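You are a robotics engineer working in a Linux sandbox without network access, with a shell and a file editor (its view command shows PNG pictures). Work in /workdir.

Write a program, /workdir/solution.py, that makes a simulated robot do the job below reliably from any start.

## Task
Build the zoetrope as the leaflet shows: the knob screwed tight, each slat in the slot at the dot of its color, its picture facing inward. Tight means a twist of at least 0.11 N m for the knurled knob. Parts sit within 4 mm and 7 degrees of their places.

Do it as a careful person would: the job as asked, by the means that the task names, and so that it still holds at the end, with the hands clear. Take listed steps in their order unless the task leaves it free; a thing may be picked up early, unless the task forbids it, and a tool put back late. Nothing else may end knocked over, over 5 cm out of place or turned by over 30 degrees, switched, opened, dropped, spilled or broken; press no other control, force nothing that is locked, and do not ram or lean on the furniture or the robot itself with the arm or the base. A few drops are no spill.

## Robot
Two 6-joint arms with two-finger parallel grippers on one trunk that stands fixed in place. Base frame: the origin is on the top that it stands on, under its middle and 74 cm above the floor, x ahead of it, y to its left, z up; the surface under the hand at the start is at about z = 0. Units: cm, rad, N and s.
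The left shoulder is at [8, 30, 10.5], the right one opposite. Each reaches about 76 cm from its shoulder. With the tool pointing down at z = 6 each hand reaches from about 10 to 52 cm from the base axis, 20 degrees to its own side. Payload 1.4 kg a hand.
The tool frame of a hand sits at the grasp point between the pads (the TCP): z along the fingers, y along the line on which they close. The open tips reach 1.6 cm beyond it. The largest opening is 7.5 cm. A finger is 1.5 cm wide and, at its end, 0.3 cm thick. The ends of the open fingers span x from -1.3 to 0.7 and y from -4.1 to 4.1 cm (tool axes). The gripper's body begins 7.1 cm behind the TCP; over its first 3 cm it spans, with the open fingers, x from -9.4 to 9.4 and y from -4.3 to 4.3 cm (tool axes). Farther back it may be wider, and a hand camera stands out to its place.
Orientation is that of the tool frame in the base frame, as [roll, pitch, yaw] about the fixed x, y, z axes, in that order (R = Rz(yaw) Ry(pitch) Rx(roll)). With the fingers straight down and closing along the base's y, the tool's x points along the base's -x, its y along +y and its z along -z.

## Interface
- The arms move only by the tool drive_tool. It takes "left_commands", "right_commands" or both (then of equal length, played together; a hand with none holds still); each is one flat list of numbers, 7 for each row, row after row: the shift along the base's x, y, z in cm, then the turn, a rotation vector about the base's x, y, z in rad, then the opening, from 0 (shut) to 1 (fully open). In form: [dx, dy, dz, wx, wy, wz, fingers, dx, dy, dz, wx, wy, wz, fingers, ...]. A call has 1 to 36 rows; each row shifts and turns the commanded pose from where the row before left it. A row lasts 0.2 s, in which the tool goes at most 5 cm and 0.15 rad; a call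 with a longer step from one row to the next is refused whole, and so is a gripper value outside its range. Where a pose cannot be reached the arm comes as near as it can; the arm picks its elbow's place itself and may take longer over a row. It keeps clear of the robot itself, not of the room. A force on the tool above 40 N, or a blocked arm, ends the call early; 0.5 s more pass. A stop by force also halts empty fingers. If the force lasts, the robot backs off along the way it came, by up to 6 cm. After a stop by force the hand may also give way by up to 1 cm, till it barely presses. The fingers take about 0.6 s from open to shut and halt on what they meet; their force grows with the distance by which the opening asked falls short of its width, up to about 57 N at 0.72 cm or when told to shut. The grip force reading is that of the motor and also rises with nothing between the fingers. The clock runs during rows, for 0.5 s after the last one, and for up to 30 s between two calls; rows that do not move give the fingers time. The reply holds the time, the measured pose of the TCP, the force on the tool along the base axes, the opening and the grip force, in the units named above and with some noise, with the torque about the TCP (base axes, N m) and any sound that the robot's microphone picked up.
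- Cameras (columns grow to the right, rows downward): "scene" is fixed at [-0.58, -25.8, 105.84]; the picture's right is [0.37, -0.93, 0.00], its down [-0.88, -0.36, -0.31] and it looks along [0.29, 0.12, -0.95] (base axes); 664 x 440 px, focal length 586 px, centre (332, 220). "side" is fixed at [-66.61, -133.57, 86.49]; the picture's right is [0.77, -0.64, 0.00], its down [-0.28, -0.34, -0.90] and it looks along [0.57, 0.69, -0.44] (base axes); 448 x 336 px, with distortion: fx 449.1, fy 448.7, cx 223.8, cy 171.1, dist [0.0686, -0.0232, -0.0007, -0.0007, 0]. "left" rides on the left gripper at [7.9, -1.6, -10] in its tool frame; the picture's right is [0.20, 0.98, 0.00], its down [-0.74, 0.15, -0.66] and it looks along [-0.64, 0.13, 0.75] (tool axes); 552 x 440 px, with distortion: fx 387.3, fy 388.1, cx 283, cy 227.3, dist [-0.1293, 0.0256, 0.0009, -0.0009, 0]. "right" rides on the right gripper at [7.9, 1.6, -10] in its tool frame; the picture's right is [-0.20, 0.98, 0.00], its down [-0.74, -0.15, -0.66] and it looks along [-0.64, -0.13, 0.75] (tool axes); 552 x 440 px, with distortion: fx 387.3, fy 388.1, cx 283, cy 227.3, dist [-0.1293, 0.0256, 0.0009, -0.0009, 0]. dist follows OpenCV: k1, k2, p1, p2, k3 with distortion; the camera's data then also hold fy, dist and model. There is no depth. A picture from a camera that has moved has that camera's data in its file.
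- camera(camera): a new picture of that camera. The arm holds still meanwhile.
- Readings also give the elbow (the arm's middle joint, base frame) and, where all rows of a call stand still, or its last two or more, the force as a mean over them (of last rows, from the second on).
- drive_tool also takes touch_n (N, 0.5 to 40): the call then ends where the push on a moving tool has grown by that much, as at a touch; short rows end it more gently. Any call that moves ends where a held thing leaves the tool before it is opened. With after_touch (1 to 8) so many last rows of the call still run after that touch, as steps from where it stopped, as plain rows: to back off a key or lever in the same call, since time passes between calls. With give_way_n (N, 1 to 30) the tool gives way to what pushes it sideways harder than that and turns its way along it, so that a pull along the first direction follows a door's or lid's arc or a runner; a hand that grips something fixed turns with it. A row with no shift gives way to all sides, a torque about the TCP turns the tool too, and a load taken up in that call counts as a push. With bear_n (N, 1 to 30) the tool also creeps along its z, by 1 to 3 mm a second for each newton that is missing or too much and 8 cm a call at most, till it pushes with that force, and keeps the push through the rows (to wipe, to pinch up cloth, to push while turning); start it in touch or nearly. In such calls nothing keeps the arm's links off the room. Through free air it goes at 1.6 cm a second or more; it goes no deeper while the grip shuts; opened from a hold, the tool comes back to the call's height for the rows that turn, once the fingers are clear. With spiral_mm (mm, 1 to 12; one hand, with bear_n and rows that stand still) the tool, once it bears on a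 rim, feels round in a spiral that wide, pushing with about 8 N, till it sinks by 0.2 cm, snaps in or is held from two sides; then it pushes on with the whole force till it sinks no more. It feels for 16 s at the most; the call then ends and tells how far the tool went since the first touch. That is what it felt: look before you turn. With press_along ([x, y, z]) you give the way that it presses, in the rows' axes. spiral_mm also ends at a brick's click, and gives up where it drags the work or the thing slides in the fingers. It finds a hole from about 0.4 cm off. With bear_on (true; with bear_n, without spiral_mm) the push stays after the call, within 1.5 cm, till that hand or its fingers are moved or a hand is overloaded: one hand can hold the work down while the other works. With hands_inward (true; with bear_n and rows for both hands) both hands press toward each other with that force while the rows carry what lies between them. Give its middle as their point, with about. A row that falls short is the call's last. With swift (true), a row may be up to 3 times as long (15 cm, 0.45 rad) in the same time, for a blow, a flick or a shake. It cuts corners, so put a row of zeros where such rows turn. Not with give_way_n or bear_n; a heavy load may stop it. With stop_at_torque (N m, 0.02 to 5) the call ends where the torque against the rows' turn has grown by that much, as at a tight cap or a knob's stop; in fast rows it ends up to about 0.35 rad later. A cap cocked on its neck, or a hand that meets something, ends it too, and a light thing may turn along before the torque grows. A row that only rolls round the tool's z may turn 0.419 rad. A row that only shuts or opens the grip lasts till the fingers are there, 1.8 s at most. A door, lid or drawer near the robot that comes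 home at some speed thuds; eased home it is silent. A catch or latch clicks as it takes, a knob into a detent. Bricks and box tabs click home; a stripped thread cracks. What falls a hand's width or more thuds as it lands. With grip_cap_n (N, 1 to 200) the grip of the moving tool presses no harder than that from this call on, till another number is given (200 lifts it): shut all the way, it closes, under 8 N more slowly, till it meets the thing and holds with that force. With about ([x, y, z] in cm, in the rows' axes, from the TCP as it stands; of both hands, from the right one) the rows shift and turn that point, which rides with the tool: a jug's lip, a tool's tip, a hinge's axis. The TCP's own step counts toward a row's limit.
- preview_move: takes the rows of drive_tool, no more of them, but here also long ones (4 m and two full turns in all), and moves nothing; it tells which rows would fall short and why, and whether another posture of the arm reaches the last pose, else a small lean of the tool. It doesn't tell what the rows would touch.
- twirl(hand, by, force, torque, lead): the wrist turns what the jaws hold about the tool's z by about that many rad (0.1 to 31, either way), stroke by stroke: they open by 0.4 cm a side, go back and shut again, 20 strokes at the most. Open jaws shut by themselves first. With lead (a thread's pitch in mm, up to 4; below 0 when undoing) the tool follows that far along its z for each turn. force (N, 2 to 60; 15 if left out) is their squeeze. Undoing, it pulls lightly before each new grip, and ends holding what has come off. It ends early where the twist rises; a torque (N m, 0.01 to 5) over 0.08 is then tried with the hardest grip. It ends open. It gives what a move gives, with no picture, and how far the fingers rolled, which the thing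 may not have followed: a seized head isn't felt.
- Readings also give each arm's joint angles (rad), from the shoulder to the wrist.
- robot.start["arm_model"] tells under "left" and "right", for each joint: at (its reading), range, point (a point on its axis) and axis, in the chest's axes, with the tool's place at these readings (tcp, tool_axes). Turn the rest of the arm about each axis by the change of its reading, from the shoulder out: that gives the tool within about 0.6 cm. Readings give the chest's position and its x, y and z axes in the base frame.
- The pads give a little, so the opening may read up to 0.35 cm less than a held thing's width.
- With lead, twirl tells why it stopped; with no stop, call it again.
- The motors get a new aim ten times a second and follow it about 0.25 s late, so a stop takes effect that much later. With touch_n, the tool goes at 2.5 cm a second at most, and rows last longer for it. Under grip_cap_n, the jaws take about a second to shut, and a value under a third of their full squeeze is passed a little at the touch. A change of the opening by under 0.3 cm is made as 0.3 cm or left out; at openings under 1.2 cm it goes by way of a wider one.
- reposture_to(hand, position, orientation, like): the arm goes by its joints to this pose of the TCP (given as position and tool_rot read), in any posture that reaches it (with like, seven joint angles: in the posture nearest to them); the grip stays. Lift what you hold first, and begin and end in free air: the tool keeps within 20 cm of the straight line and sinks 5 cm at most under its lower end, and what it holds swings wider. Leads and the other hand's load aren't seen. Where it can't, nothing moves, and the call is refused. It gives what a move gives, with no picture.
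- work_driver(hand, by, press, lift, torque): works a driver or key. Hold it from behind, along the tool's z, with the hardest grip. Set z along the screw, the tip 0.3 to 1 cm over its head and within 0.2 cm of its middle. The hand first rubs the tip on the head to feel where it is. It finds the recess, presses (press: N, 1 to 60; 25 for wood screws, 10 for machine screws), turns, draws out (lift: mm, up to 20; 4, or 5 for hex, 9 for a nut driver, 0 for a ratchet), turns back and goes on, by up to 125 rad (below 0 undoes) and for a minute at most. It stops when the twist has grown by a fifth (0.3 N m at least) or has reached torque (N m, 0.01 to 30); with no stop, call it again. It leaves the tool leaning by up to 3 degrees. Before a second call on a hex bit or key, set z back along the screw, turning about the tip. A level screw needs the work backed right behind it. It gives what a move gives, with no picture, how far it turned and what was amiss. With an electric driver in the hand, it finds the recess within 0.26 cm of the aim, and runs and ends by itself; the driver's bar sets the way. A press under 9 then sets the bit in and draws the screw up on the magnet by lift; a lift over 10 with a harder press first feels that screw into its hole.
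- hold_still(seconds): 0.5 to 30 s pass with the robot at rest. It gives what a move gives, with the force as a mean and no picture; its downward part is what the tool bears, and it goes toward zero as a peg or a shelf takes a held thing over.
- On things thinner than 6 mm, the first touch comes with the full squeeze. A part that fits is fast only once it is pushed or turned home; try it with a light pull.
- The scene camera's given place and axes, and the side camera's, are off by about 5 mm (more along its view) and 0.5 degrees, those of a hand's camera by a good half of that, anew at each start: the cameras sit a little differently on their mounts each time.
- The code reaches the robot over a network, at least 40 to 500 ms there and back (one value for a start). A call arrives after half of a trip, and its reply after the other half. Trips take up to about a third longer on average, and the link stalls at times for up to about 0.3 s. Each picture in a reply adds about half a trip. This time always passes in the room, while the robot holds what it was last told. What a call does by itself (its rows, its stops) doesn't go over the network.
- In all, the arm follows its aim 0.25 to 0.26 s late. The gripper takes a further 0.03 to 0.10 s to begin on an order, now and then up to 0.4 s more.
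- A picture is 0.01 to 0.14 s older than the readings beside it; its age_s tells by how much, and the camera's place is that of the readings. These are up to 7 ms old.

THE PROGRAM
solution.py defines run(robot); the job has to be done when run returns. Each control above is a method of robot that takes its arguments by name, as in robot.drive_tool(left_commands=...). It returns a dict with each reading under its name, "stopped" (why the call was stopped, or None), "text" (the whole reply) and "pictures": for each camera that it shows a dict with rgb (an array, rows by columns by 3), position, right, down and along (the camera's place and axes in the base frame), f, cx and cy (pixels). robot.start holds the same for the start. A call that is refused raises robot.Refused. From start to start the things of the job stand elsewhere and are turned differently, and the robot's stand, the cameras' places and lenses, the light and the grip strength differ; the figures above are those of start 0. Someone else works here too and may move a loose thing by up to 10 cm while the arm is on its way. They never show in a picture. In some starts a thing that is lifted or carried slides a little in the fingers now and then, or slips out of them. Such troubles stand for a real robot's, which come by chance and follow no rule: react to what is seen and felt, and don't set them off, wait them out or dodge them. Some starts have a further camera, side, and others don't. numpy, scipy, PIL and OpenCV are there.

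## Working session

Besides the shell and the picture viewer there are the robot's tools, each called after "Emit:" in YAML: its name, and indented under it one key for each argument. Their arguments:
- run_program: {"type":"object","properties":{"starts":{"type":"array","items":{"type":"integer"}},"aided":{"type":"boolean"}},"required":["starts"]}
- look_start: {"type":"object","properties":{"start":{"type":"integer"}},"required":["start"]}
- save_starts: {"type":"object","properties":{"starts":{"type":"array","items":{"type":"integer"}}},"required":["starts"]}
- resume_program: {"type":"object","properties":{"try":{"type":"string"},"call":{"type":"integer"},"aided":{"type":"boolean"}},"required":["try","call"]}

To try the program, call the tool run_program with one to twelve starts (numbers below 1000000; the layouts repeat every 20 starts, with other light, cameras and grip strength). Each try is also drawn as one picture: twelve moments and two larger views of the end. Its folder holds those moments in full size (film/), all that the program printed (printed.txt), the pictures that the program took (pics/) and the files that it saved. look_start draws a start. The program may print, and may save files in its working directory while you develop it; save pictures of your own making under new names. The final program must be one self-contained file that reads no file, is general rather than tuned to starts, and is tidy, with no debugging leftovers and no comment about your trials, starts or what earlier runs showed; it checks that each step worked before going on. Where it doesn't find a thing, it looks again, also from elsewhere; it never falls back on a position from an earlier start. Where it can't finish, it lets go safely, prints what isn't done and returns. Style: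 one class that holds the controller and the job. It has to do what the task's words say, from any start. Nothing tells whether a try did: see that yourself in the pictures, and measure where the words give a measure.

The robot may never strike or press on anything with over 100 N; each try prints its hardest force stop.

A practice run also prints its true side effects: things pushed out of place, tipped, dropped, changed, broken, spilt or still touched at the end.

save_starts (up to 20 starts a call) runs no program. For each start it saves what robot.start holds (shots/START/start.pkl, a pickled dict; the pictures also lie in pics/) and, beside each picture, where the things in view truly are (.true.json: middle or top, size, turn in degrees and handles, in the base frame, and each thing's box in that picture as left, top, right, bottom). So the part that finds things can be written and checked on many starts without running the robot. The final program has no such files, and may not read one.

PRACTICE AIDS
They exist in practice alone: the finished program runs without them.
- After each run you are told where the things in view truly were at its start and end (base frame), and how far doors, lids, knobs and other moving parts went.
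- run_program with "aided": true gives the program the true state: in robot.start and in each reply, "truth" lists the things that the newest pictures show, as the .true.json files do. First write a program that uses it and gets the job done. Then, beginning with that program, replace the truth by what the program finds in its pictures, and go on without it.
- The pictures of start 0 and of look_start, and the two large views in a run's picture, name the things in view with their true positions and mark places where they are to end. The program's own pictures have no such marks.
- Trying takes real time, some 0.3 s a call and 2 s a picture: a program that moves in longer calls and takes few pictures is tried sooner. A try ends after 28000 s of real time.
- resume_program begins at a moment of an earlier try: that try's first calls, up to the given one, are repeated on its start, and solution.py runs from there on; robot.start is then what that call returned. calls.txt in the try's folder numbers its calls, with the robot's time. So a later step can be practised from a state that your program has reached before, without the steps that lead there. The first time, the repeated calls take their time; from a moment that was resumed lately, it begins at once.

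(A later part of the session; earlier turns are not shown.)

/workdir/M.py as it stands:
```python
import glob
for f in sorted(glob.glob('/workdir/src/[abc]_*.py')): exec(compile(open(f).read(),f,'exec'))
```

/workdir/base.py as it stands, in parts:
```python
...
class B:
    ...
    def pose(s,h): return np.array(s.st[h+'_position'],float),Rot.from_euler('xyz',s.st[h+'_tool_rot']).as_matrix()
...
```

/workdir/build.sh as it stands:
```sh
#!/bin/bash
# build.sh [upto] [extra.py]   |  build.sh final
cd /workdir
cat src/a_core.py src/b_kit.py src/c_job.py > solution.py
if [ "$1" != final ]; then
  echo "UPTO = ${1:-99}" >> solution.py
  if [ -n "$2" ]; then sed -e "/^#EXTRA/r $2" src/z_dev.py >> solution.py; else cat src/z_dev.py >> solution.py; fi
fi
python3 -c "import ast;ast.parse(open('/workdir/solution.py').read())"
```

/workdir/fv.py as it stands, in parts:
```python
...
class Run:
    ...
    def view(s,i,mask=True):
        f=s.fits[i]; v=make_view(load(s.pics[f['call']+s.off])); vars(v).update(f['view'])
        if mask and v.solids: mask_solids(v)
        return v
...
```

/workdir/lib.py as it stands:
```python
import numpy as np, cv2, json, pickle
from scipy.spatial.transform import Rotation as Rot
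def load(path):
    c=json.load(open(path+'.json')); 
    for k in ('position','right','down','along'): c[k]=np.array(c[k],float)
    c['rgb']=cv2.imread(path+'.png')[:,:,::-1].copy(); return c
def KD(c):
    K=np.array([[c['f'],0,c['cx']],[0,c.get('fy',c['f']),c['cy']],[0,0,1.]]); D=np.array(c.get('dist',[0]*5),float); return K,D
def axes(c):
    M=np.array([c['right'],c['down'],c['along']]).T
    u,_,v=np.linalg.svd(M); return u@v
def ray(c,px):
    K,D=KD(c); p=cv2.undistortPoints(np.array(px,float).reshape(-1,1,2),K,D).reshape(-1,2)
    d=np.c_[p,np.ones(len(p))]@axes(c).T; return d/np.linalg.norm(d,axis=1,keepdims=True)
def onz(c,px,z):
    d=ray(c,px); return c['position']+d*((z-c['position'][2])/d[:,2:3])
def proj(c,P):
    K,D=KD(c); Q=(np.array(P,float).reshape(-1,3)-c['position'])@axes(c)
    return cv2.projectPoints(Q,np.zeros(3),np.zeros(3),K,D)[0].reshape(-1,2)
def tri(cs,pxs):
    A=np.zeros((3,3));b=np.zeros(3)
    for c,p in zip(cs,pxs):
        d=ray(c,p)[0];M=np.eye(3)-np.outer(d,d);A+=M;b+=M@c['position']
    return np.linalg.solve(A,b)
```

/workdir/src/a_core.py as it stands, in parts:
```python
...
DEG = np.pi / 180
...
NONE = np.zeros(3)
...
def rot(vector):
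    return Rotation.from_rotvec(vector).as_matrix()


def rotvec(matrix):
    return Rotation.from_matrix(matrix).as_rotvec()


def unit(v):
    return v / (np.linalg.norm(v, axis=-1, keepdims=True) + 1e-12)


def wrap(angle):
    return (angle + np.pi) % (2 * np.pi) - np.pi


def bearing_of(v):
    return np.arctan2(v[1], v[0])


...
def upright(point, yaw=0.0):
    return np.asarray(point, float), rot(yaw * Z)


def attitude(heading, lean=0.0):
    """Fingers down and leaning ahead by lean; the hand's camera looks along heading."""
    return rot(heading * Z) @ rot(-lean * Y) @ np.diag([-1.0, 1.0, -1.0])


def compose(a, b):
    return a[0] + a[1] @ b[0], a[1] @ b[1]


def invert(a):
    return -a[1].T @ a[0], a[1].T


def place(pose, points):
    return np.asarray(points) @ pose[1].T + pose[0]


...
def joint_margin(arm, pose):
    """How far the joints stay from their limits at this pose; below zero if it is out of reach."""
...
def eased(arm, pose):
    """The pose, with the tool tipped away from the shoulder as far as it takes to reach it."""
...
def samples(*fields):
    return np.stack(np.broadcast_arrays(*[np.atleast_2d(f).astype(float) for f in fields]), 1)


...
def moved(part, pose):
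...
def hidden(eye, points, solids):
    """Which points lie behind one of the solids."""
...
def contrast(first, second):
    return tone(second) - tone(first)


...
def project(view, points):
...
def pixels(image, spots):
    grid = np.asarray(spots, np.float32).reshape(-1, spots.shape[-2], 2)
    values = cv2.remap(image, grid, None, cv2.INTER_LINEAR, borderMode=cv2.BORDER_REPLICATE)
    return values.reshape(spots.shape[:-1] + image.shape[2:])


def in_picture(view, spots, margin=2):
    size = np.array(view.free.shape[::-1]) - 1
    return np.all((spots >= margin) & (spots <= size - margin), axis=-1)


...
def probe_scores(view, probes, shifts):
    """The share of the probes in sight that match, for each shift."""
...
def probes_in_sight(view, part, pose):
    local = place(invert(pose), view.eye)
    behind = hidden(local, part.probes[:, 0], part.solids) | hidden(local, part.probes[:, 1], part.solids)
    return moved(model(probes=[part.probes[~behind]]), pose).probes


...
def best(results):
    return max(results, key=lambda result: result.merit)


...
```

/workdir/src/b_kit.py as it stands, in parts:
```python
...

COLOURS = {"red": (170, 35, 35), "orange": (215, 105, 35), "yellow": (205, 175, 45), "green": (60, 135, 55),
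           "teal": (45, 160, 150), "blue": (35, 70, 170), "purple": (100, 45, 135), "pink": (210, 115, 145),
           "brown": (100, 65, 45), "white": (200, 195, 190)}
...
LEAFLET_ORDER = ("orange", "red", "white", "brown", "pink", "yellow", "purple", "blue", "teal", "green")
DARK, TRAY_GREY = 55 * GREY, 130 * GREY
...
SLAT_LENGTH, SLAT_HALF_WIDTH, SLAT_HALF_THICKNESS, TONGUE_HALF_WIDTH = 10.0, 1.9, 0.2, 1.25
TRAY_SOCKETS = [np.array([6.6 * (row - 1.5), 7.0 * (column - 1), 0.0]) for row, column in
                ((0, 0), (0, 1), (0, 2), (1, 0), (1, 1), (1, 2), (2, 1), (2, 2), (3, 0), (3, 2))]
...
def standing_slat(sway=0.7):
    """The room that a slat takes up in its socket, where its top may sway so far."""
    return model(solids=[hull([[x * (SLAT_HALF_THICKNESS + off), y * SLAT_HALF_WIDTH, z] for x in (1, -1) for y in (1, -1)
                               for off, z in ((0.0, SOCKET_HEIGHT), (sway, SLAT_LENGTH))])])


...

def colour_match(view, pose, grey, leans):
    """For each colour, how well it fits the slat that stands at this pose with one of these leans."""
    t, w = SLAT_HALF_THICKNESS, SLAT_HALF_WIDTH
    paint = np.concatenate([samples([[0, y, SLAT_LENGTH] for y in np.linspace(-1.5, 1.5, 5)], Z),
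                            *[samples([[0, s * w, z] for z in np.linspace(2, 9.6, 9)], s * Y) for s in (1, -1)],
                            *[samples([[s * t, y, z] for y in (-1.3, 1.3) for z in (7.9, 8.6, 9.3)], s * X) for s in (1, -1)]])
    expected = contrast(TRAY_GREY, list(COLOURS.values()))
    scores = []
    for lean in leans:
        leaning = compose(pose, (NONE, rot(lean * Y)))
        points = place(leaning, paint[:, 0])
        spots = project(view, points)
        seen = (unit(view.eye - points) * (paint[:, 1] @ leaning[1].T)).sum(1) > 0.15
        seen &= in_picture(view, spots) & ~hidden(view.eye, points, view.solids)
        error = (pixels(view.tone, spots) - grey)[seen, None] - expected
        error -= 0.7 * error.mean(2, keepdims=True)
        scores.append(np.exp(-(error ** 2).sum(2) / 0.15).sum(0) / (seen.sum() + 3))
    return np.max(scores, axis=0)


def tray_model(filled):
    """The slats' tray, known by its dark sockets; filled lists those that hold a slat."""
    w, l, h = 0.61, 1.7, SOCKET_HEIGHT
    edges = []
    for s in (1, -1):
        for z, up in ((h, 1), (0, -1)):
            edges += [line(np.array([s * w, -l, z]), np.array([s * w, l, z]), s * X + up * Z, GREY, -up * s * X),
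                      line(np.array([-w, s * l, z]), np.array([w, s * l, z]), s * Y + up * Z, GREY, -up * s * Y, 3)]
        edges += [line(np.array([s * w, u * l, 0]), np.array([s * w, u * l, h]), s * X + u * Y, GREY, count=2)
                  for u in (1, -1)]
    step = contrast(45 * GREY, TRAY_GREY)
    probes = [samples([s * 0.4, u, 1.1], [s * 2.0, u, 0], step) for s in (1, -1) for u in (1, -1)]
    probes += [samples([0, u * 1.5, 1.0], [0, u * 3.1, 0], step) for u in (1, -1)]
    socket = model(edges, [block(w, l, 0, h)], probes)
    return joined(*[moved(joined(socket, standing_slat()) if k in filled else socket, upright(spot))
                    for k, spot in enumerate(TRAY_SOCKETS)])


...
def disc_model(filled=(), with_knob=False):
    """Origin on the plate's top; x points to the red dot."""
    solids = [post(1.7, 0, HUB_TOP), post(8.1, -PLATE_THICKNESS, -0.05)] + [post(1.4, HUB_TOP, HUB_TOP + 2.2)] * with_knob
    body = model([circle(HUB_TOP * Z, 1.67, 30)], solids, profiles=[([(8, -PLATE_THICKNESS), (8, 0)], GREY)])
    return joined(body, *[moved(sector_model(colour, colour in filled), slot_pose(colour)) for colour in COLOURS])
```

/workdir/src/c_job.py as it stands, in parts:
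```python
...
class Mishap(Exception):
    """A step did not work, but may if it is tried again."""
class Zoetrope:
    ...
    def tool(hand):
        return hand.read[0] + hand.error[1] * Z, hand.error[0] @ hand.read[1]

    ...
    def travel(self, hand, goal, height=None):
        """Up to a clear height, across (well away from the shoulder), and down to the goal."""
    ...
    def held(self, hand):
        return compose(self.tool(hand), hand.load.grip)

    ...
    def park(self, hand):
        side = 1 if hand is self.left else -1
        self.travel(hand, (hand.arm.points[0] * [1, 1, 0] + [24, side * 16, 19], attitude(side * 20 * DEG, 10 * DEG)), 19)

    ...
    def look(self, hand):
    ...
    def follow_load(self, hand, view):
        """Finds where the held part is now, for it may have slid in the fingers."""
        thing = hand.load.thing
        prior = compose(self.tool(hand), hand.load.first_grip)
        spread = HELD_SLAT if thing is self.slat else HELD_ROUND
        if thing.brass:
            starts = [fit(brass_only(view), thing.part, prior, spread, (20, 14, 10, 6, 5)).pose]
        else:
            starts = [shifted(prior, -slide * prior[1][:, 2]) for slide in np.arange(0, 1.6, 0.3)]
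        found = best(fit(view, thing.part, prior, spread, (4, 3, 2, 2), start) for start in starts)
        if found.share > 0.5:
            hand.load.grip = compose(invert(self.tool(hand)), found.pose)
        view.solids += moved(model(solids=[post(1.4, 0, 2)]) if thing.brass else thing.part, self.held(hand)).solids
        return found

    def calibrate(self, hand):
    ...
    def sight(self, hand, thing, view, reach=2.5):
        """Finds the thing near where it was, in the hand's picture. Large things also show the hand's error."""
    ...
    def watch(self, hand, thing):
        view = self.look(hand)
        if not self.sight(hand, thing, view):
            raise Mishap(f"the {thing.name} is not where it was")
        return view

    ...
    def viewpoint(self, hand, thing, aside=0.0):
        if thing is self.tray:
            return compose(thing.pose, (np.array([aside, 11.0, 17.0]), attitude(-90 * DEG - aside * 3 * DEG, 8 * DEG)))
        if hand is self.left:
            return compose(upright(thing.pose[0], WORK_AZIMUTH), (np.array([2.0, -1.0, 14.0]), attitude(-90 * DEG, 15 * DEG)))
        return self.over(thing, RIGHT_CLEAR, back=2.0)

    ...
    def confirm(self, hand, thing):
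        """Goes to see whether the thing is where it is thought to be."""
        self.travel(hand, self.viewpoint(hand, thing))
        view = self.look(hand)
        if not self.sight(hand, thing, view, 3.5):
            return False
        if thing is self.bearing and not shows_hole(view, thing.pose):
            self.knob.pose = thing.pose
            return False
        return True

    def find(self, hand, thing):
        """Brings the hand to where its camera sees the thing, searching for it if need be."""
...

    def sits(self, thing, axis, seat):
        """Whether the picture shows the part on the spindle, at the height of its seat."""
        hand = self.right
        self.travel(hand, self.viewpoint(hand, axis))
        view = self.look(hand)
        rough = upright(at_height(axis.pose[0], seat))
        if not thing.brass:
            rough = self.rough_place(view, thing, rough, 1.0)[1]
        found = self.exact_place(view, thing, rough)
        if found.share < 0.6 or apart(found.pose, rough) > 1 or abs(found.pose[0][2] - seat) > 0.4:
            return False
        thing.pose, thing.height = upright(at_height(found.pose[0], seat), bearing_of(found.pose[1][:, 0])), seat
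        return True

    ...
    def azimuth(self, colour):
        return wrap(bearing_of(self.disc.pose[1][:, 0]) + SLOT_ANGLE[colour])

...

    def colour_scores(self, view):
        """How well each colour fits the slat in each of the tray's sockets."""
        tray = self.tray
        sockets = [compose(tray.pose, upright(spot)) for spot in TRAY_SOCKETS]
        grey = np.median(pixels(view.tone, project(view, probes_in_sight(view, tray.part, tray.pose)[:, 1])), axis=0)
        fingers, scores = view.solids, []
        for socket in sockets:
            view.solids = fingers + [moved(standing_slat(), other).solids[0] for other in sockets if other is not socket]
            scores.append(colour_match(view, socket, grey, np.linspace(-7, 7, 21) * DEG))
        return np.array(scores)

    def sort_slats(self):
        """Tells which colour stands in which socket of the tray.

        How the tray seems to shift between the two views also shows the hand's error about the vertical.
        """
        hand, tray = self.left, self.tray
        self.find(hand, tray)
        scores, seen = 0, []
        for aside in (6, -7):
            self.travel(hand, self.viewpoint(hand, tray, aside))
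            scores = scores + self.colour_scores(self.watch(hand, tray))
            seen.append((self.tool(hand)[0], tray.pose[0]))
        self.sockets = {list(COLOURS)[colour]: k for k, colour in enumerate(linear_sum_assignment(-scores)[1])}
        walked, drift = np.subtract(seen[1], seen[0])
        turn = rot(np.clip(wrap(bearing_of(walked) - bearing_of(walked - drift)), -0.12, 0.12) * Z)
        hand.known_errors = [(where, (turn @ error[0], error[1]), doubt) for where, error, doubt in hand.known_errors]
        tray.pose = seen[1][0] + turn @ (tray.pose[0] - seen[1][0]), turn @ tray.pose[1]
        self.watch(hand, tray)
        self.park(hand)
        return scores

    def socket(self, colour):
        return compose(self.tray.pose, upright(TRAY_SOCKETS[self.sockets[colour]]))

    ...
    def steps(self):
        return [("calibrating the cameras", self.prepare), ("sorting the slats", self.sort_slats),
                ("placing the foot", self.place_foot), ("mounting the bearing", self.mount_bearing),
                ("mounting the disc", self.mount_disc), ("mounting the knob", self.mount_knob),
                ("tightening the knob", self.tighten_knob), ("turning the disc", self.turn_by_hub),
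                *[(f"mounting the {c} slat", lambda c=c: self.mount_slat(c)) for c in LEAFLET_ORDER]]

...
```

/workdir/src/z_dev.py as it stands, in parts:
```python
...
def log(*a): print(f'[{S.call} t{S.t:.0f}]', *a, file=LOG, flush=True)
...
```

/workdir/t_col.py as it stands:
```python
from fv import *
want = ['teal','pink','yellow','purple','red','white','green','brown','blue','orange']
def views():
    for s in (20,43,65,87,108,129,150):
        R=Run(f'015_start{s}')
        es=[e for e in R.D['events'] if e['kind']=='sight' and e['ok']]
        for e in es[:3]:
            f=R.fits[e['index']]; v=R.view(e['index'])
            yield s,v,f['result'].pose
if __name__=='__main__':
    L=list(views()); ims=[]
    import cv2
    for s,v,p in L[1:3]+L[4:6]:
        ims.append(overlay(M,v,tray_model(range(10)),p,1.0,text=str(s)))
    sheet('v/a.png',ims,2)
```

View /workdir/v/a.png

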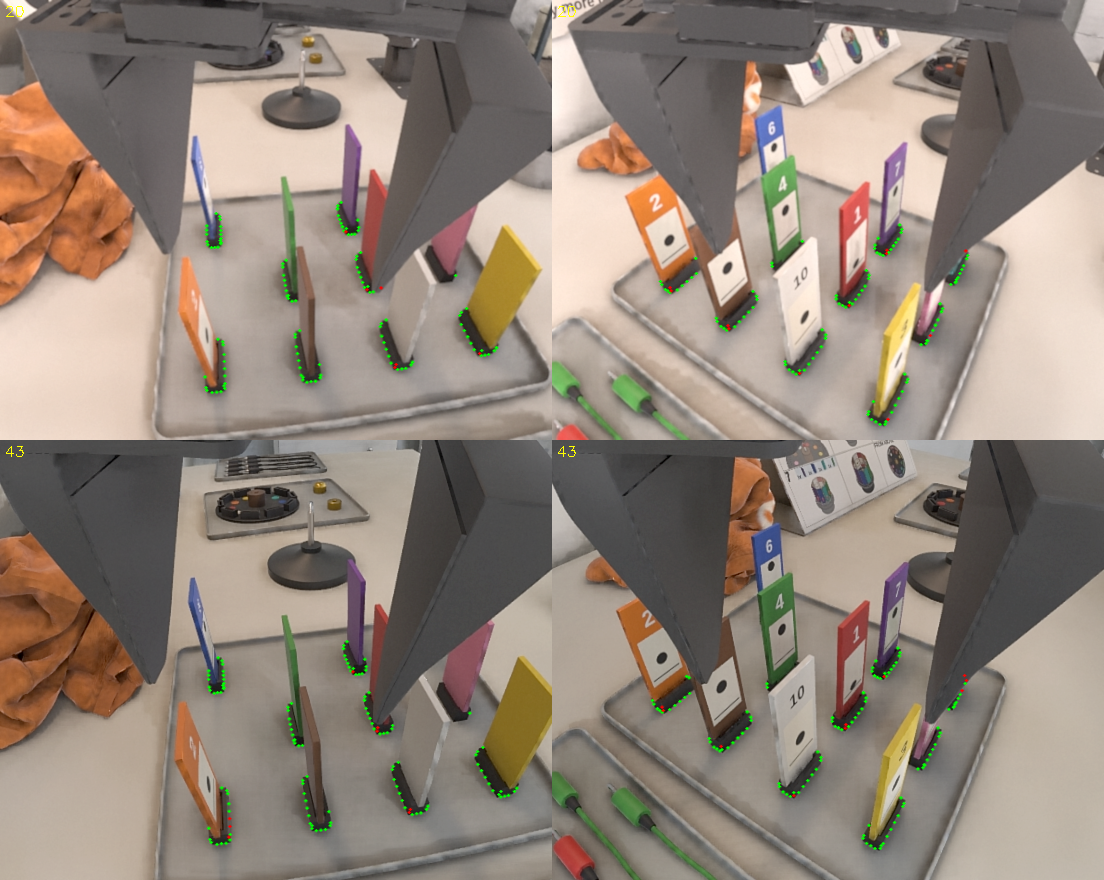

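```bash
cd /workdir && cat > t_col2.py <<'EOF'
from t_col import *
names=list(COLOURS)
t, w = SLAT_HALF_THICKNESS, SLAT_HALF_WIDTH
paint = np.concatenate([samples([[0, y, SLAT_LENGTH] for y in np.linspace(-1.5, 1.5, 5)], Z),
                            *[samples([[0, s * w, z] for z in np.linspace(2, 9.6, 9)], s * Y) for s in (1, -1)],
                            *[samples([[s * t, y, z] for y in (-1.3, 1.3) for z in (7.9, 8.6, 9.3)], s * X) for s in (1, -1)]])
meas={c:[] for c in names}
for s,v,p in views():
    part=tray_model(range(10))
    grey = np.median(pixels(v.tone, project(v, probes_in_sight(v, part, p)[:, 1])), axis=0)
    socks=[compose(p,upright(x)) for x in TRAY_SOCKETS]; fing=v.solids
    for k,c in enumerate(want):
        sol=fing+[moved(standing_slat(), o).solids[0] for j,o in enumerate(socks) if j!=k]
        bestv=None
        for lean in np.linspace(-7,7,29)*DEG:
            L=compose(socks[k],(NONE,rot(lean*Y))); pts=place(L,paint[:,0]); sp=project(v,pts)
            seen=((unit(v.eye-pts)*(paint[:,1]@L[1].T)).sum(1)>0.15)&in_picture(v,sp)&~hidden(v.eye,pts,sol)
            if seen.sum()<6: continue
            d=(pixels(v.tone,sp)-grey)[seen]; e=d-contrast(TRAY_GREY,COLOURS[c]); e=e-0.7*e.mean(1,keepdims=True)
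            sc=np.exp(-(e**2).sum(1)/0.15).mean()
            if bestv is None or sc>bestv[0]: bestv=(sc,np.median(d,0),seen.sum(),lean)
        if bestv: meas[c].append(np.r_[bestv[1],bestv[0]])
    print(s,np.exp(grey)-12,end='; ')
print()
for c in names:
    m=np.array(meas[c])
    if not len(m): print(c,'none'); continue
    h=m[:,:3]-m[:,:3].mean(1,keepdims=True)
    print(c,len(m),'rgb',(142*np.exp(np.median(m[:,:3],0))-12).round(),'exp',COLOURS[c],'hue',np.median(h,0),'sd',h.std(0),'lum %.2f sd %.2f'%(m[:,:3].mean(),m[:,:3].mean(1).std()),'score %.2f min %.2f'%(m[:,3].mean(),m[:,3].min()))
EOF
python3 t_col2.py; grep -A11 SORT runs/015_start20/log.txt | tail -11
```

```text
20 [146.97 133.78 124.74]; 20 [142.08 131.22 123.08]; 20 [141.41 129.83 121.56]; 43 [119.96 112.16 103.55]; 43 [107.75  98.88  91.62]; 43 [100.77  94.77  90.93]; 65 [130.78 127.58 122.89]; 65 [129.59 125.14 118.93]; 65 [119.98 122.2  120.86]; 87 [137.2  131.96 126.63]; 87 [145.13 137.3  132.5 ]; 87 [122.16 122.   121.67]; 108 [129.81 125.37 119.5 ]; 108 [150.72 141.93 134.03]; 108 [123.11 125.02 124.42]; 129 [167.48 155.33 137.17]; 129 [155.43 144.43 124.4 ]; 129 [138.29 134.21 123.3 ]; 150 [148.22 143.08 132.73]; 150 [137.76 135.3  125.49]; 150 [140.11 140.39 134.42]; 
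red 21 rgb [150.  60.  57.] exp (170, 35, 35) hue [ 0.57 -0.28 -0.3 ] sd [0.08 0.04 0.05] lum -0.45 sd 0.12 score 0.33 min 0.16
orange 21 rgb [174.  97.  42.] exp (215, 105, 35) hue [ 0.59  0.03 -0.61] sd [0.1  0.03 0.12] lum -0.30 sd 0.10 score 0.60 min 0.28
yellow 21 rgb [139. 117.  40.] exp (205, 175, 45) hue [ 0.44  0.28 -0.72] sd [0.05 0.04 0.08] lum -0.31 sd 0.09 score 0.67 min 0.47
green 21 rgb [ 56. 108.  54.] exp (60, 135, 55) hue [-0.17  0.38 -0.2 ] sd [0.05 0.08 0.04] lum -0.54 sd 0.15 score 0.68 min 0.50
teal 1 rgb [ 44.  96. 102.] exp (45, 160, 150) hue [-0.45  0.2   0.26] sd [0. 0. 0.] lum -0.47 sd 0.00 score 0.39 min 0.39
blue 21 rgb [ 54.  77. 135.] exp (35, 70, 170) hue [-0.38 -0.11  0.5 ] sd [0.08 0.03 0.1 ] lum -0.42 sd 0.15 score 0.32 min 0.12
purple 21 rgb [ 97.  73. 120.] exp (100, 45, 135) hue [ 0.03 -0.24  0.22] sd [0.02 0.06 0.04] lum -0.26 sd 0.11 score 0.46 min 0.38
pink 21 rgb [139.  90. 109.] exp (210, 115, 145) hue [ 0.23 -0.21 -0.03] sd [0.09 0.1  0.03] lum -0.12 sd 0.09 score 0.63 min 0.34
brown 21 rgb [85. 59. 46.] exp (100, 65, 45) hue [ 0.23 -0.03 -0.2 ] sd [0.04 0.01 0.04] lum -0.65 sd 0.15 score 0.72 min 0.55
white 21 rgb [154. 157. 166.] exp (200, 195, 190) hue [-0.02  0.    0.02] sd [0.03 0.01 0.02] lum 0.21 sd 0.14 score 0.88 min 0.70
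 [[0.03 0.03 0.   0.01 0.   0.08 0.05 0.04 0.01 0.  ]
 [0.03 0.7  0.   0.14 0.01 1.04 0.07 0.42 0.01 0.  ]
 [0.01 0.52 1.16 0.04 0.01 1.2  0.1  0.63 0.   0.57]
 [0.   0.62 0.   0.71 0.   1.49 0.04 0.13 0.01 0.  ]
 [0.   0.75 0.01 0.11 0.52 0.93 0.05 0.9  0.   0.08]
 [0.01 0.59 0.   0.06 0.   1.48 0.18 0.26 0.   0.  ]
 [0.02 0.53 0.01 0.04 0.   1.33 1.21 0.2  0.01 0.  ]
 [0.01 0.59 0.03 0.05 0.02 1.2  0.16 1.25 0.   0.04]
 [0.09 0.49 0.02 0.17 0.01 1.27 0.05 0.26 0.49 0.02]
 [0.   0.63 0.51 0.03 0.1  1.15 0.05 0.8  0.   1.06]]
[15 t24]  l travel<park<f 1 d [0.16 0.02 0.09] p [30.12, 46.01, 19.04] F [-2.1, -0.3, -1.5] o 7.5   
```

```bash
cd /workdir && python3 - <<'EOF'
p='src/b_kit.py'; s=open(p).read()
old=s[s.index("def colour_match("):s.index("def tray_model(")]
new='''def colour_match(view, pose, grey):
    """For each colour, how well it fits the slat that stands at this pose and leans by an unknown angle."""
    t, w = SLAT_HALF_THICKNESS, SLAT_HALF_WIDTH
    paint = np.concatenate([samples([[0, y, SLAT_LENGTH] for y in np.linspace(-1.5, 1.5, 5)], Z),
                            *[samples([[0, s * w, z] for z in np.linspace(2, 9.6, 9)], s * Y) for s in (1, -1)],
                            *[samples([[s * t, y, z] for y in (-1.3, 1.3) for z in (7.9, 8.6, 9.3)], s * X) for s in (1, -1)]])
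    expected = contrast(TRAY_GREY, list(COLOURS.values()))
    scores = []
    for lean in np.linspace(-7, 7, 29) * DEG:
        leaning = compose(pose, (NONE, rot(lean * Y)))
        points = place(leaning, paint[:, 0])
        spots = project(view, points)
        seen = (unit(view.eye - points) * (paint[:, 1] @ leaning[1].T)).sum(1) > 0.2
        seen &= in_picture(view, spots) & ~hidden(view.eye, points, view.solids)
        error = (pixels(view.tone, spots) - grey)[seen, None] - expected
        error -= 0.7 * error.mean(2, keepdims=True)
        scores.append(np.exp(-(error ** 2).sum(2) / 0.08).sum(0) / (seen.sum() + 3))
    vivid = [0.5 if colour == "white" else 1 for colour in COLOURS]
    return max(scores, key=lambda row: (row * vivid).max())


'''
s=s.replace(old,new)
old=s[s.index("COLOURS = "):s.index("SLOT_ANGLE")]
new='''COLOURS = {"red": (155, 52, 50), "orange": (180, 97, 40), "yellow": (150, 126, 40), "green": (55, 112, 52),
           "teal": (42, 120, 120), "blue": (48, 73, 140), "purple": (96, 64, 124), "pink": (155, 96, 116),
           "brown": (88, 60, 46), "white": (180, 182, 188)}
'''
s=s.replace(old,new)
open(p,'w').write(s)
p='src/c_job.py'; s=open(p).read()
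s=s.replace("colour_match(view, socket, grey, np.linspace(-7, 7, 21) * DEG)","colour_match(view, socket, grey)")
open(p,'w').write(s)
EOF
cat > t_col3.py <<'EOF'
from t_col import *
names=list(COLOURS); idx=[names.index(c) for c in want]; tot={}
for s,v,p in views():
    job=Record(tray=Record(pose=p,part=tray_model(range(10))))
    tot[s]=tot.get(s,0)+Zoetrope.colour_scores(job,v)[:,idx]
for s,m in tot.items():
    d=np.diag(m); sw=d[:,None]+d[None]-m-m.T+9*np.eye(10); i,j=np.unravel_index(sw.argmin(),sw.shape)
    print(s,'diag',d,'maxoff %.2f'%(m-np.diag(d)).max(),'swap margin %.2f'%sw.min(),want[i],want[j])
print(tot[20])
EOF
python3 t_col3.py
```

```text
20 diag [0.01 1.51 1.93 1.63 1.07 2.1  1.7  1.94 1.14 2.07] maxoff 0.79 swap margin 1.08 teal red
43 diag [0.54 1.62 2.03 1.82 1.72 2.29 1.8  1.88 1.99 2.04] maxoff 0.67 swap margin 2.13 teal pink
65 diag [0.37 1.73 2.01 1.8  1.68 2.28 1.9  2.04 1.68 1.93] maxoff 0.65 swap margin 1.92 teal blue
87 diag [0.   1.59 2.02 1.76 1.86 2.15 1.75 1.91 1.15 1.92] maxoff 0.72 swap margin 1.10 teal blue
108 diag [0.46 1.73 1.92 1.74 1.64 2.07 1.64 1.78 1.79 1.77] maxoff 0.66 swap margin 2.07 teal green
129 diag [0.   1.54 1.94 1.6  0.97 2.13 1.73 1.91 1.72 1.96] maxoff 0.88 swap margin 0.97 teal red
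150 diag [0.   1.84 2.15 1.99 1.7  2.18 1.6  1.92 1.53 1.91] maxoff 0.71 swap margin 1.46 teal blue
[[0.01 0.1  0.   0.08 0.   0.08 0.02 0.05 0.02 0.  ]
 [0.   1.51 0.   0.37 0.03 0.32 0.01 0.38 0.   0.  ]
 [0.   0.   1.93 0.   0.01 0.   0.   0.12 0.   0.66]
 [0.   0.53 0.   1.63 0.01 0.21 0.   0.05 0.02 0.  ]
 [0.   0.79 0.   0.07 1.07 0.23 0.   0.49 0.   0.05]
 [0.   0.52 0.   0.13 0.   2.1  0.02 0.05 0.   0.  ]
 [0.01 0.01 0.   0.   0.   0.06 1.7  0.03 0.   0.  ]
 [0.   0.56 0.02 0.03 0.09 0.06 0.02 1.94 0.   0.02]
 [0.05 0.15 0.   0.18 0.   0.68 0.   0.01 1.14 0.  ]
 [0.   0.01 0.66 0.   0.16 0.   0.   0.1  0.   2.07]]
```

```bash
cd /workdir && cat > t_id.py <<'EOF'
from fv import *
import glob
for d in sorted(glob.glob('runs/01[123]_*')):
    try: R=Run(d)
    except Exception as ex: print(d,ex); continue
    if 'events' not in R.D: continue
    out=[]
    for e in R.D['events']:
        if e['kind']!='sight' or e['name']!='disc' or not e['ok']: continue
        f=R.fits[e['index']]
        if f is None: continue
        v=R.view(e['index']); p=f['result'].pose
        st=e['step'].split(); n=LEAFLET_ORDER.index(st[2]) if st[-1]=='slat' else 0
        part=disc_model(LEAFLET_ORDER[:n], st[-1]=='slat' or st[0] in('tightening','turning'))
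        sc=[probe_scores(v,probes_in_sight(v,part,compose(p,upright(NONE,k*36*DEG))),NONE[None])[0] for k in range(10)]
        out.append((e['hand'][0],n,sc[0],max(sc[1:])))
    print(d)
    for key in sorted({o[:2] for o in out}):
        a=np.array([o[2:] for o in out if o[:2]==key]); print('  ',key,len(a),'true min %.2f mean %.2f  other max %.2f  margin min %.2f'%(a[:,0].min(),a[:,0].mean(),a[:,1].max(),(a[:,0]-a[:,1]).min()))
EOF
python3 t_id.py
```

```text
runs/013_start1
   ('l', 0) 8 true min 0.64 mean 0.71  other max 0.39  margin min 0.32
   ('l', 1) 6 true min 0.68 mean 0.73  other max 0.44  margin min 0.25
   ('l', 2) 7 true min 0.72 mean 0.75  other max 0.51  margin min 0.21
   ('l', 3) 6 true min 0.74 mean 0.77  other max 0.36  margin min 0.39
   ('l', 4) 6 true min 0.75 mean 0.78  other max 0.27  margin min 0.49
   ('l', 5) 20 true min 0.00 mean 0.36  other max 0.54  margin min -0.28
   ('l', 6) 7 true min 0.35 mean 0.63  other max 0.73  margin min -0.37
   ('r', 0) 19 true min 0.83 mean 0.86  other max 0.21  margin min 0.64
runs/013_start4
   ('l', 0) 7 true min 0.59 mean 0.70  other max 0.36  margin min 0.33
   ('l', 1) 5 true min 0.68 mean 0.74  other max 0.44  margin min 0.25
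   ('l', 2) 5 true min 0.72 mean 0.75  other max 0.45  margin min 0.27
   ('l', 3) 7 true min 0.75 mean 0.75  other max 0.33  margin min 0.42
   ('l', 4) 5 true min 0.73 mean 0.76  other max 0.29  margin min 0.45
   ('l', 5) 16 true min 0.00 mean 0.45  other max 0.51  margin min -0.26
   ('l', 6) 10 true min 0.37 mean 0.66  other max 0.55  margin min -0.10
   ('r', 0) 18 true min 0.84 mean 0.85  other max 0.27  margin min 0.58
runs/013_start6
   ('r', 0) 10 true min 0.83 mean 0.86  other max 0.26  margin min 0.58
```

```bash
cd /workdir && python3 - <<'EOF'
p='src/c_job.py'; s=open(p).read()
s=s.replace('''        self.travel(hand, self.viewpoint(hand, thing))
        view = self.look(hand)
        if not self.sight(hand, thing, view, 3.5):''','''        viewpoint = self.viewpoint(hand, thing)
        if joint_margin(hand.arm, eased(hand.arm, viewpoint)) < 0:
            return False
        self.travel(hand, viewpoint)
        view = self.look(hand)
        if not self.sight(hand, thing, view, 3.5):''')
s=s.replace("attitude(-90 * DEG - aside * 3 * DEG, 8 * DEG)","attitude(-90 * DEG - aside * 1.6 * DEG, 8 * DEG)")
old=s[s.index("    def colour_scores(self"):s.index("    def socket(self")]
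new='''    def colour_scores(self, view):
        """How well each colour fits the slat in each of the tray's sockets."""
        tray = self.tray
        sockets = [compose(tray.pose, upright(spot)) for spot in TRAY_SOCKETS]
        grey = np.median(pixels(view.tone, project(view, probes_in_sight(view, tray.part, tray.pose)[:, 1])), axis=0)
        slats = [moved(standing_slat(), socket).solids[0] for socket in sockets]
        return np.array([colour_match(view, socket, grey, slats[:k] + slats[k + 1:]) for k, socket in enumerate(sockets)])

    def sort_slats(self):
        """Tells which colour stands in which socket of the tray.

        How the tray seems to shift between the side views also shows the hand's error about the vertical.
        """
        hand, tray = self.left, self.tray
        self.find(hand, tray)
        scores, seen = 0, []
        for aside in (0, 6, -7):
            self.travel(hand, self.viewpoint(hand, tray, aside))
            scores = scores + self.colour_scores(self.watch(hand, tray))
            seen.append((self.tool(hand)[0], tray.pose[0]))
        sockets, colours = linear_sum_assignment(-scores)
        if np.sort(scores[sockets, colours])[1] < 0.5:
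            raise Mishap("the slats' colours are not clear")
        self.sockets = {list(COLOURS)[colour]: socket for socket, colour in zip(sockets, colours)}
        walked, drift = np.subtract(seen[2], seen[1])
        turn = rot(np.clip(wrap(bearing_of(walked) - bearing_of(walked - drift)), -0.12, 0.12) * Z)
        hand.known_errors = [(where, (turn @ error[0], error[1]), doubt) for where, error, doubt in hand.known_errors]
        tray.pose = seen[2][0] + turn @ (tray.pose[0] - seen[2][0]), turn @ tray.pose[1]
        self.watch(hand, tray)
        self.park(hand)

'''
s=s.replace(old,new)
s=s.replace('''else thing.part, self.held(hand)).solids
        return found
''','''else thing.part, self.held(hand)).solids
''')
open(p,'w').write(s)
p='src/b_kit.py'; s=open(p).read()
s=s.replace("def colour_match(view, pose, grey):","def colour_match(view, pose, grey, neighbours):").replace("~hidden(view.eye, points, view.solids)","~hidden(view.eye, points, view.solids + neighbours)")
open(p,'w').write(s)
p='src/z_dev.py'; s=open(p).read()
old=s[s.index("    def sort_slats(self"):s.index("    def sits(self")]
new='''    def colour_scores(self, view):
        sc = super().colour_scores(view); S.scores = S.scores + sc; return sc
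    def sort_slats(self):
        S.scores = 0; super().sort_slats(); want = ['teal','pink','yellow','purple','red','white','green','brown','blue','orange']
        m = S.scores[:, [list(COLOURS).index(c) for c in want]]; d = np.diag(m)
        ok = [self.sockets[c] for c in want] == list(range(10)); log('SORT', ok, d, 'margin %.2f' % (d[:, None] + d - m - m.T + 9 * np.eye(10)).min())
        if not ok: print('SORT WRONG')
    def follow_load(self, hand, view):
        n = len(FITS); super().follow_load(hand, view); d = compose(invert(hand.load.first_grip), hand.load.grip)
        r = best(f['result'] for f in FITS[n + hand.load.thing.brass:])
        EVENTS.append(dict(kind='load', call=view.call, index=r.index, name=hand.load.thing.name, step=S.step, tool=self.tool(hand), first=hand.load.first_grip, grip=hand.load.grip))
        log('  load', r.index, 'pic', view.call, hand.load.thing.name, 'p', self.held(hand)[0], 'd', d[0], (rotvec(d[1]) / DEG).round(1), 'share %.2f' % r.share, r.count)
'''
s=s.replace(old,new)
open(p,'w').write(s)
EOF
./build.sh
```

```text
(no output)
```

Emit:
run_program:
  starts: [171,43,20]
  aided: true

```text
start 171: the program ran to its end; ended at 713 s after 251 calls; force stops 0; side effects: none; picture: runs/016_start171/film.png
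truly, at the start (base frame, cm): zoetrope foot middle [34.9, -15.2, 4.6], turned 175.0 degrees; brass bearing middle [24.7, -42.7, 1.1], turned 91.0 degrees; slotted disc middle [38.3, -47.4, 1.9], turned -89.0 degrees; red slat middle [31.0, 10.0, 5.4], turned -94.0 degrees; orange slat middle [44.6, 16.2, 5.4], turned -94.0 degrees; yellow slat middle [24.8, 17.4, 5.4], turned -94.0 degrees; green slat middle [37.6, 9.6, 5.4], turned -94.0 degrees; teal slat middle [24.0, 3.4, 5.4], turned -94.0 degrees; blue slat middle [43.8, 2.2, 5.4], turned -94.0 degrees; purple slat middle [30.6, 3.0, 5.4], turned -94.0 degrees; pink slat middle [24.4, 10.4, 5.4], turned -94.0 degrees; brown slat middle [38.0, 16.6, 5.4], turned -94.0 degrees; white slat middle [31.4, 17.0, 5.4], turned -94.0 degrees; knurled knob middle [24.9, -52.7, 1.5], turned 91.0 degrees; red audio plug middle [39.1, 30.4, 1.1], turned 90.0 degrees; green audio plug middle [39.1, 26.0, 1.1], turned 90.0 degrees
truly, at the end (base frame, cm): zoetrope foot middle [20.0, -11.0, 4.6], turned 169.0 degrees; brass bearing middle [20.0, -11.0, 4.2], turned 76.0 degrees; slotted disc middle [20.0, -11.0, 6.4], turned -115.0 degrees; red slat middle [31.0, 10.0, 5.4], turned -94.0 degrees; orange slat middle [44.4, 16.2, 5.4], turned -93.0 degrees; yellow slat middle [24.8, 17.4, 5.4], turned -94.0 degrees; green slat middle [37.6, 9.6, 5.4], turned -94.0 degrees; teal slat middle [24.0, 3.4, 5.4], turned -94.0 degrees; blue slat middle [43.8, 2.2, 5.4], turned -94.0 degrees; purple slat middle [30.6, 3.0, 5.4], turned -94.0 degrees; pink slat middle [24.4, 10.4, 5.4], turned -94.0 degrees; brown slat middle [38.0, 16.6, 5.4], turned -94.0 degrees; white slat middle [31.4, 17.0, 5.4], turned -94.0 degrees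; knurled knob middle [20.0, -11.0, 9.1], turned -165.0 degrees; zoetrope tray middle [34.5, -47.4, 0.6], turned -89.0 degrees; yellow audio lead middle [31.1, 40.6, 0.6]
mounting the orange slat: the slat doesn't go into the disc
mounting the orange slat: the disc doesn't turn
mounting the orange slat: the disc doesn't turn
mounting the orange slat: the disc doesn't turn
mounting the orange slat: the disc doesn't turn
Not done: mounting the orange slat, mounting the red slat, mounting the white slat, mounting the brown slat, mounting the pink slat, mounting the yellow slat, mounting the purple slat, mounting the blue slat, mounting the teal slat, mounting the green slat

start 43: the program ran to its end; ended at 252 s after 180 calls; force stops 0; side effects: none; picture: runs/016_start43/film.png
truly, at the start (base frame, cm): zoetrope foot middle [33.1, -17.5, 4.6], turned 143.0 degrees; brass bearing middle [25.4, -39.0, 1.1], turned 95.0 degrees; slotted disc middle [39.3, -42.7, 1.9], turned -85.0 degrees; red slat middle [32.1, 9.9, 5.4], turned -88.0 degrees; orange slat middle [45.0, 17.4, 5.4], turned -88.0 degrees; yellow slat middle [25.3, 16.6, 5.4], turned -88.0 degrees; green slat middle [38.7, 10.2, 5.4], turned -88.0 degrees; teal slat middle [25.8, 2.6, 5.4], turned -88.0 degrees; blue slat middle [45.6, 3.4, 5.4], turned -88.0 degrees; purple slat middle [32.4, 2.9, 5.4], turned -88.0 degrees; pink slat middle [25.5, 9.6, 5.4], turned -88.0 degrees; brown slat middle [38.4, 17.2, 5.4], turned -88.0 degrees; white slat middle [31.9, 16.9, 5.4], turned -88.0 degrees; knurled knob middle [26.3, -48.9, 1.5], turned 95.0 degrees; red audio plug middle [39.1, 30.4, 1.1], turned 90.0 degrees; green audio plug middle [39.1, 26.0, 1.1], turned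 90.0 degrees
truly, at the end (base frame, cm): zoetrope foot middle [20.3, -11.8, 4.6], turned 143.0 degrees; brass bearing middle [24.4, -30.5, 1.2], turned -180.0 degrees; slotted disc middle [39.3, -42.7, 1.9], turned -85.0 degrees; red slat middle [32.1, 9.9, 5.4], turned -88.0 degrees; orange slat middle [45.0, 17.4, 5.4], turned -88.0 degrees; yellow slat middle [25.3, 16.6, 5.4], turned -88.0 degrees; green slat middle [38.7, 10.2, 5.4], turned -88.0 degrees; teal slat middle [25.8, 2.6, 5.4], turned -88.0 degrees; blue slat middle [45.6, 3.4, 5.4], turned -88.0 degrees; purple slat middle [32.4, 2.9, 5.4], turned -88.0 degrees; pink slat middle [25.5, 9.6, 5.4], turned -88.0 degrees; brown slat middle [38.4, 17.2, 5.4], turned -88.0 degrees; white slat middle [31.9, 16.9, 5.4], turned -88.0 degrees; knurled knob middle [26.3, -48.9, 1.5], turned 95.0 degrees; yellow audio lead middle [31.1, 40.6, 0.6]; zoetrope tray middle [35.3, -43.1, 0.6], turned -85.0 degrees
mounting the bearing: the bearing slipped out of the right hand
mounting the bearing: the bearing was not found
mounting the bearing: the bearing was not found
mounting the bearing: the bearing was not found
mounting the bearing: the bearing was not found
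Not done: mounting the bearing, mounting the disc, mounting the knob, tightening the knob, turning the disc, mounting the orange slat, mounting the red slat, mounting the white slat, mounting the brown slat, mounting the pink slat, mounting the yellow slat, mounting the purple slat, mounting the blue slat, mounting the teal slat, mounting the green slat

start 20: the program ran to its end; ended at 736 s after 443 calls; force stops 0; side effects: none; picture: runs/016_start20/film.png
truly, at the start (base frame, cm): zoetrope foot middle [26.3, -18.4, 4.6], turned -7.0 degrees; brass bearing middle [20.0, -38.1, 1.1], turned 88.0 degrees; slotted disc middle [33.3, -43.6, 1.9], turned -92.0 degrees; red slat middle [26.4, 14.5, 5.4], turned -90.0 degrees; orange slat middle [39.6, 21.5, 5.4], turned -90.0 degrees; yellow slat middle [19.8, 21.5, 5.4], turned -90.0 degrees; green slat middle [33.0, 14.5, 5.4], turned -90.0 degrees; teal slat middle [19.8, 7.5, 5.4], turned -90.0 degrees; blue slat middle [39.6, 7.5, 5.4], turned -90.0 degrees; purple slat middle [26.4, 7.5, 5.4], turned -90.0 degrees; pink slat middle [19.8, 14.5, 5.4], turned -90.0 degrees; brown slat middle [33.0, 21.5, 5.4], turned -90.0 degrees; white slat middle [26.4, 21.5, 5.4], turned -90.0 degrees; knurled knob middle [19.6, -48.1, 1.5], turned 88.0 degrees; green audio plug middle [39.1, 33.4, 1.1], turned 90.0 degrees; green audio plug middle [34.1, 31.0, 1.1], turned 90.0 degrees
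truly, at the end (base frame, cm): zoetrope foot middle [20.1, -6.6, 4.6], turned -7.0 degrees; brass bearing middle [20.0, -6.6, 4.2], turned 156.0 degrees; slotted disc middle [20.0, -6.6, 6.4], turned 68.0 degrees; red slat middle [13.5, -4.0, 10.5], turned 68.0 degrees; orange slat middle [16.3, -0.7, 10.5], turned 32.0 degrees; yellow slat middle [20.5, 0.0, 10.5], turned -4.0 degrees; green slat middle [24.4, -1.4, 10.5], turned -39.0 degrees; teal slat middle [26.4, -5.0, 10.5], turned -76.0 degrees; blue slat middle [26.1, -9.1, 10.5], turned -112.0 degrees; purple slat middle [23.5, -12.2, 10.5], turned -148.0 degrees; pink slat middle [19.6, -13.6, 10.5], turned 176.0 degrees; brown slat middle [15.5, -12.0, 10.5], turned 140.0 degrees; white slat middle [13.2, -8.3, 10.5], turned 104.0 degrees; knurled knob middle [20.1, -6.6, 9.1], turned -168.0 degrees; yellow audio plug middle [34.1, 44.2, 1.1], turned 90.0 degrees; yellow audio lead middle [26.1, 45.6, 0.6]
The zoetrope is built.
```

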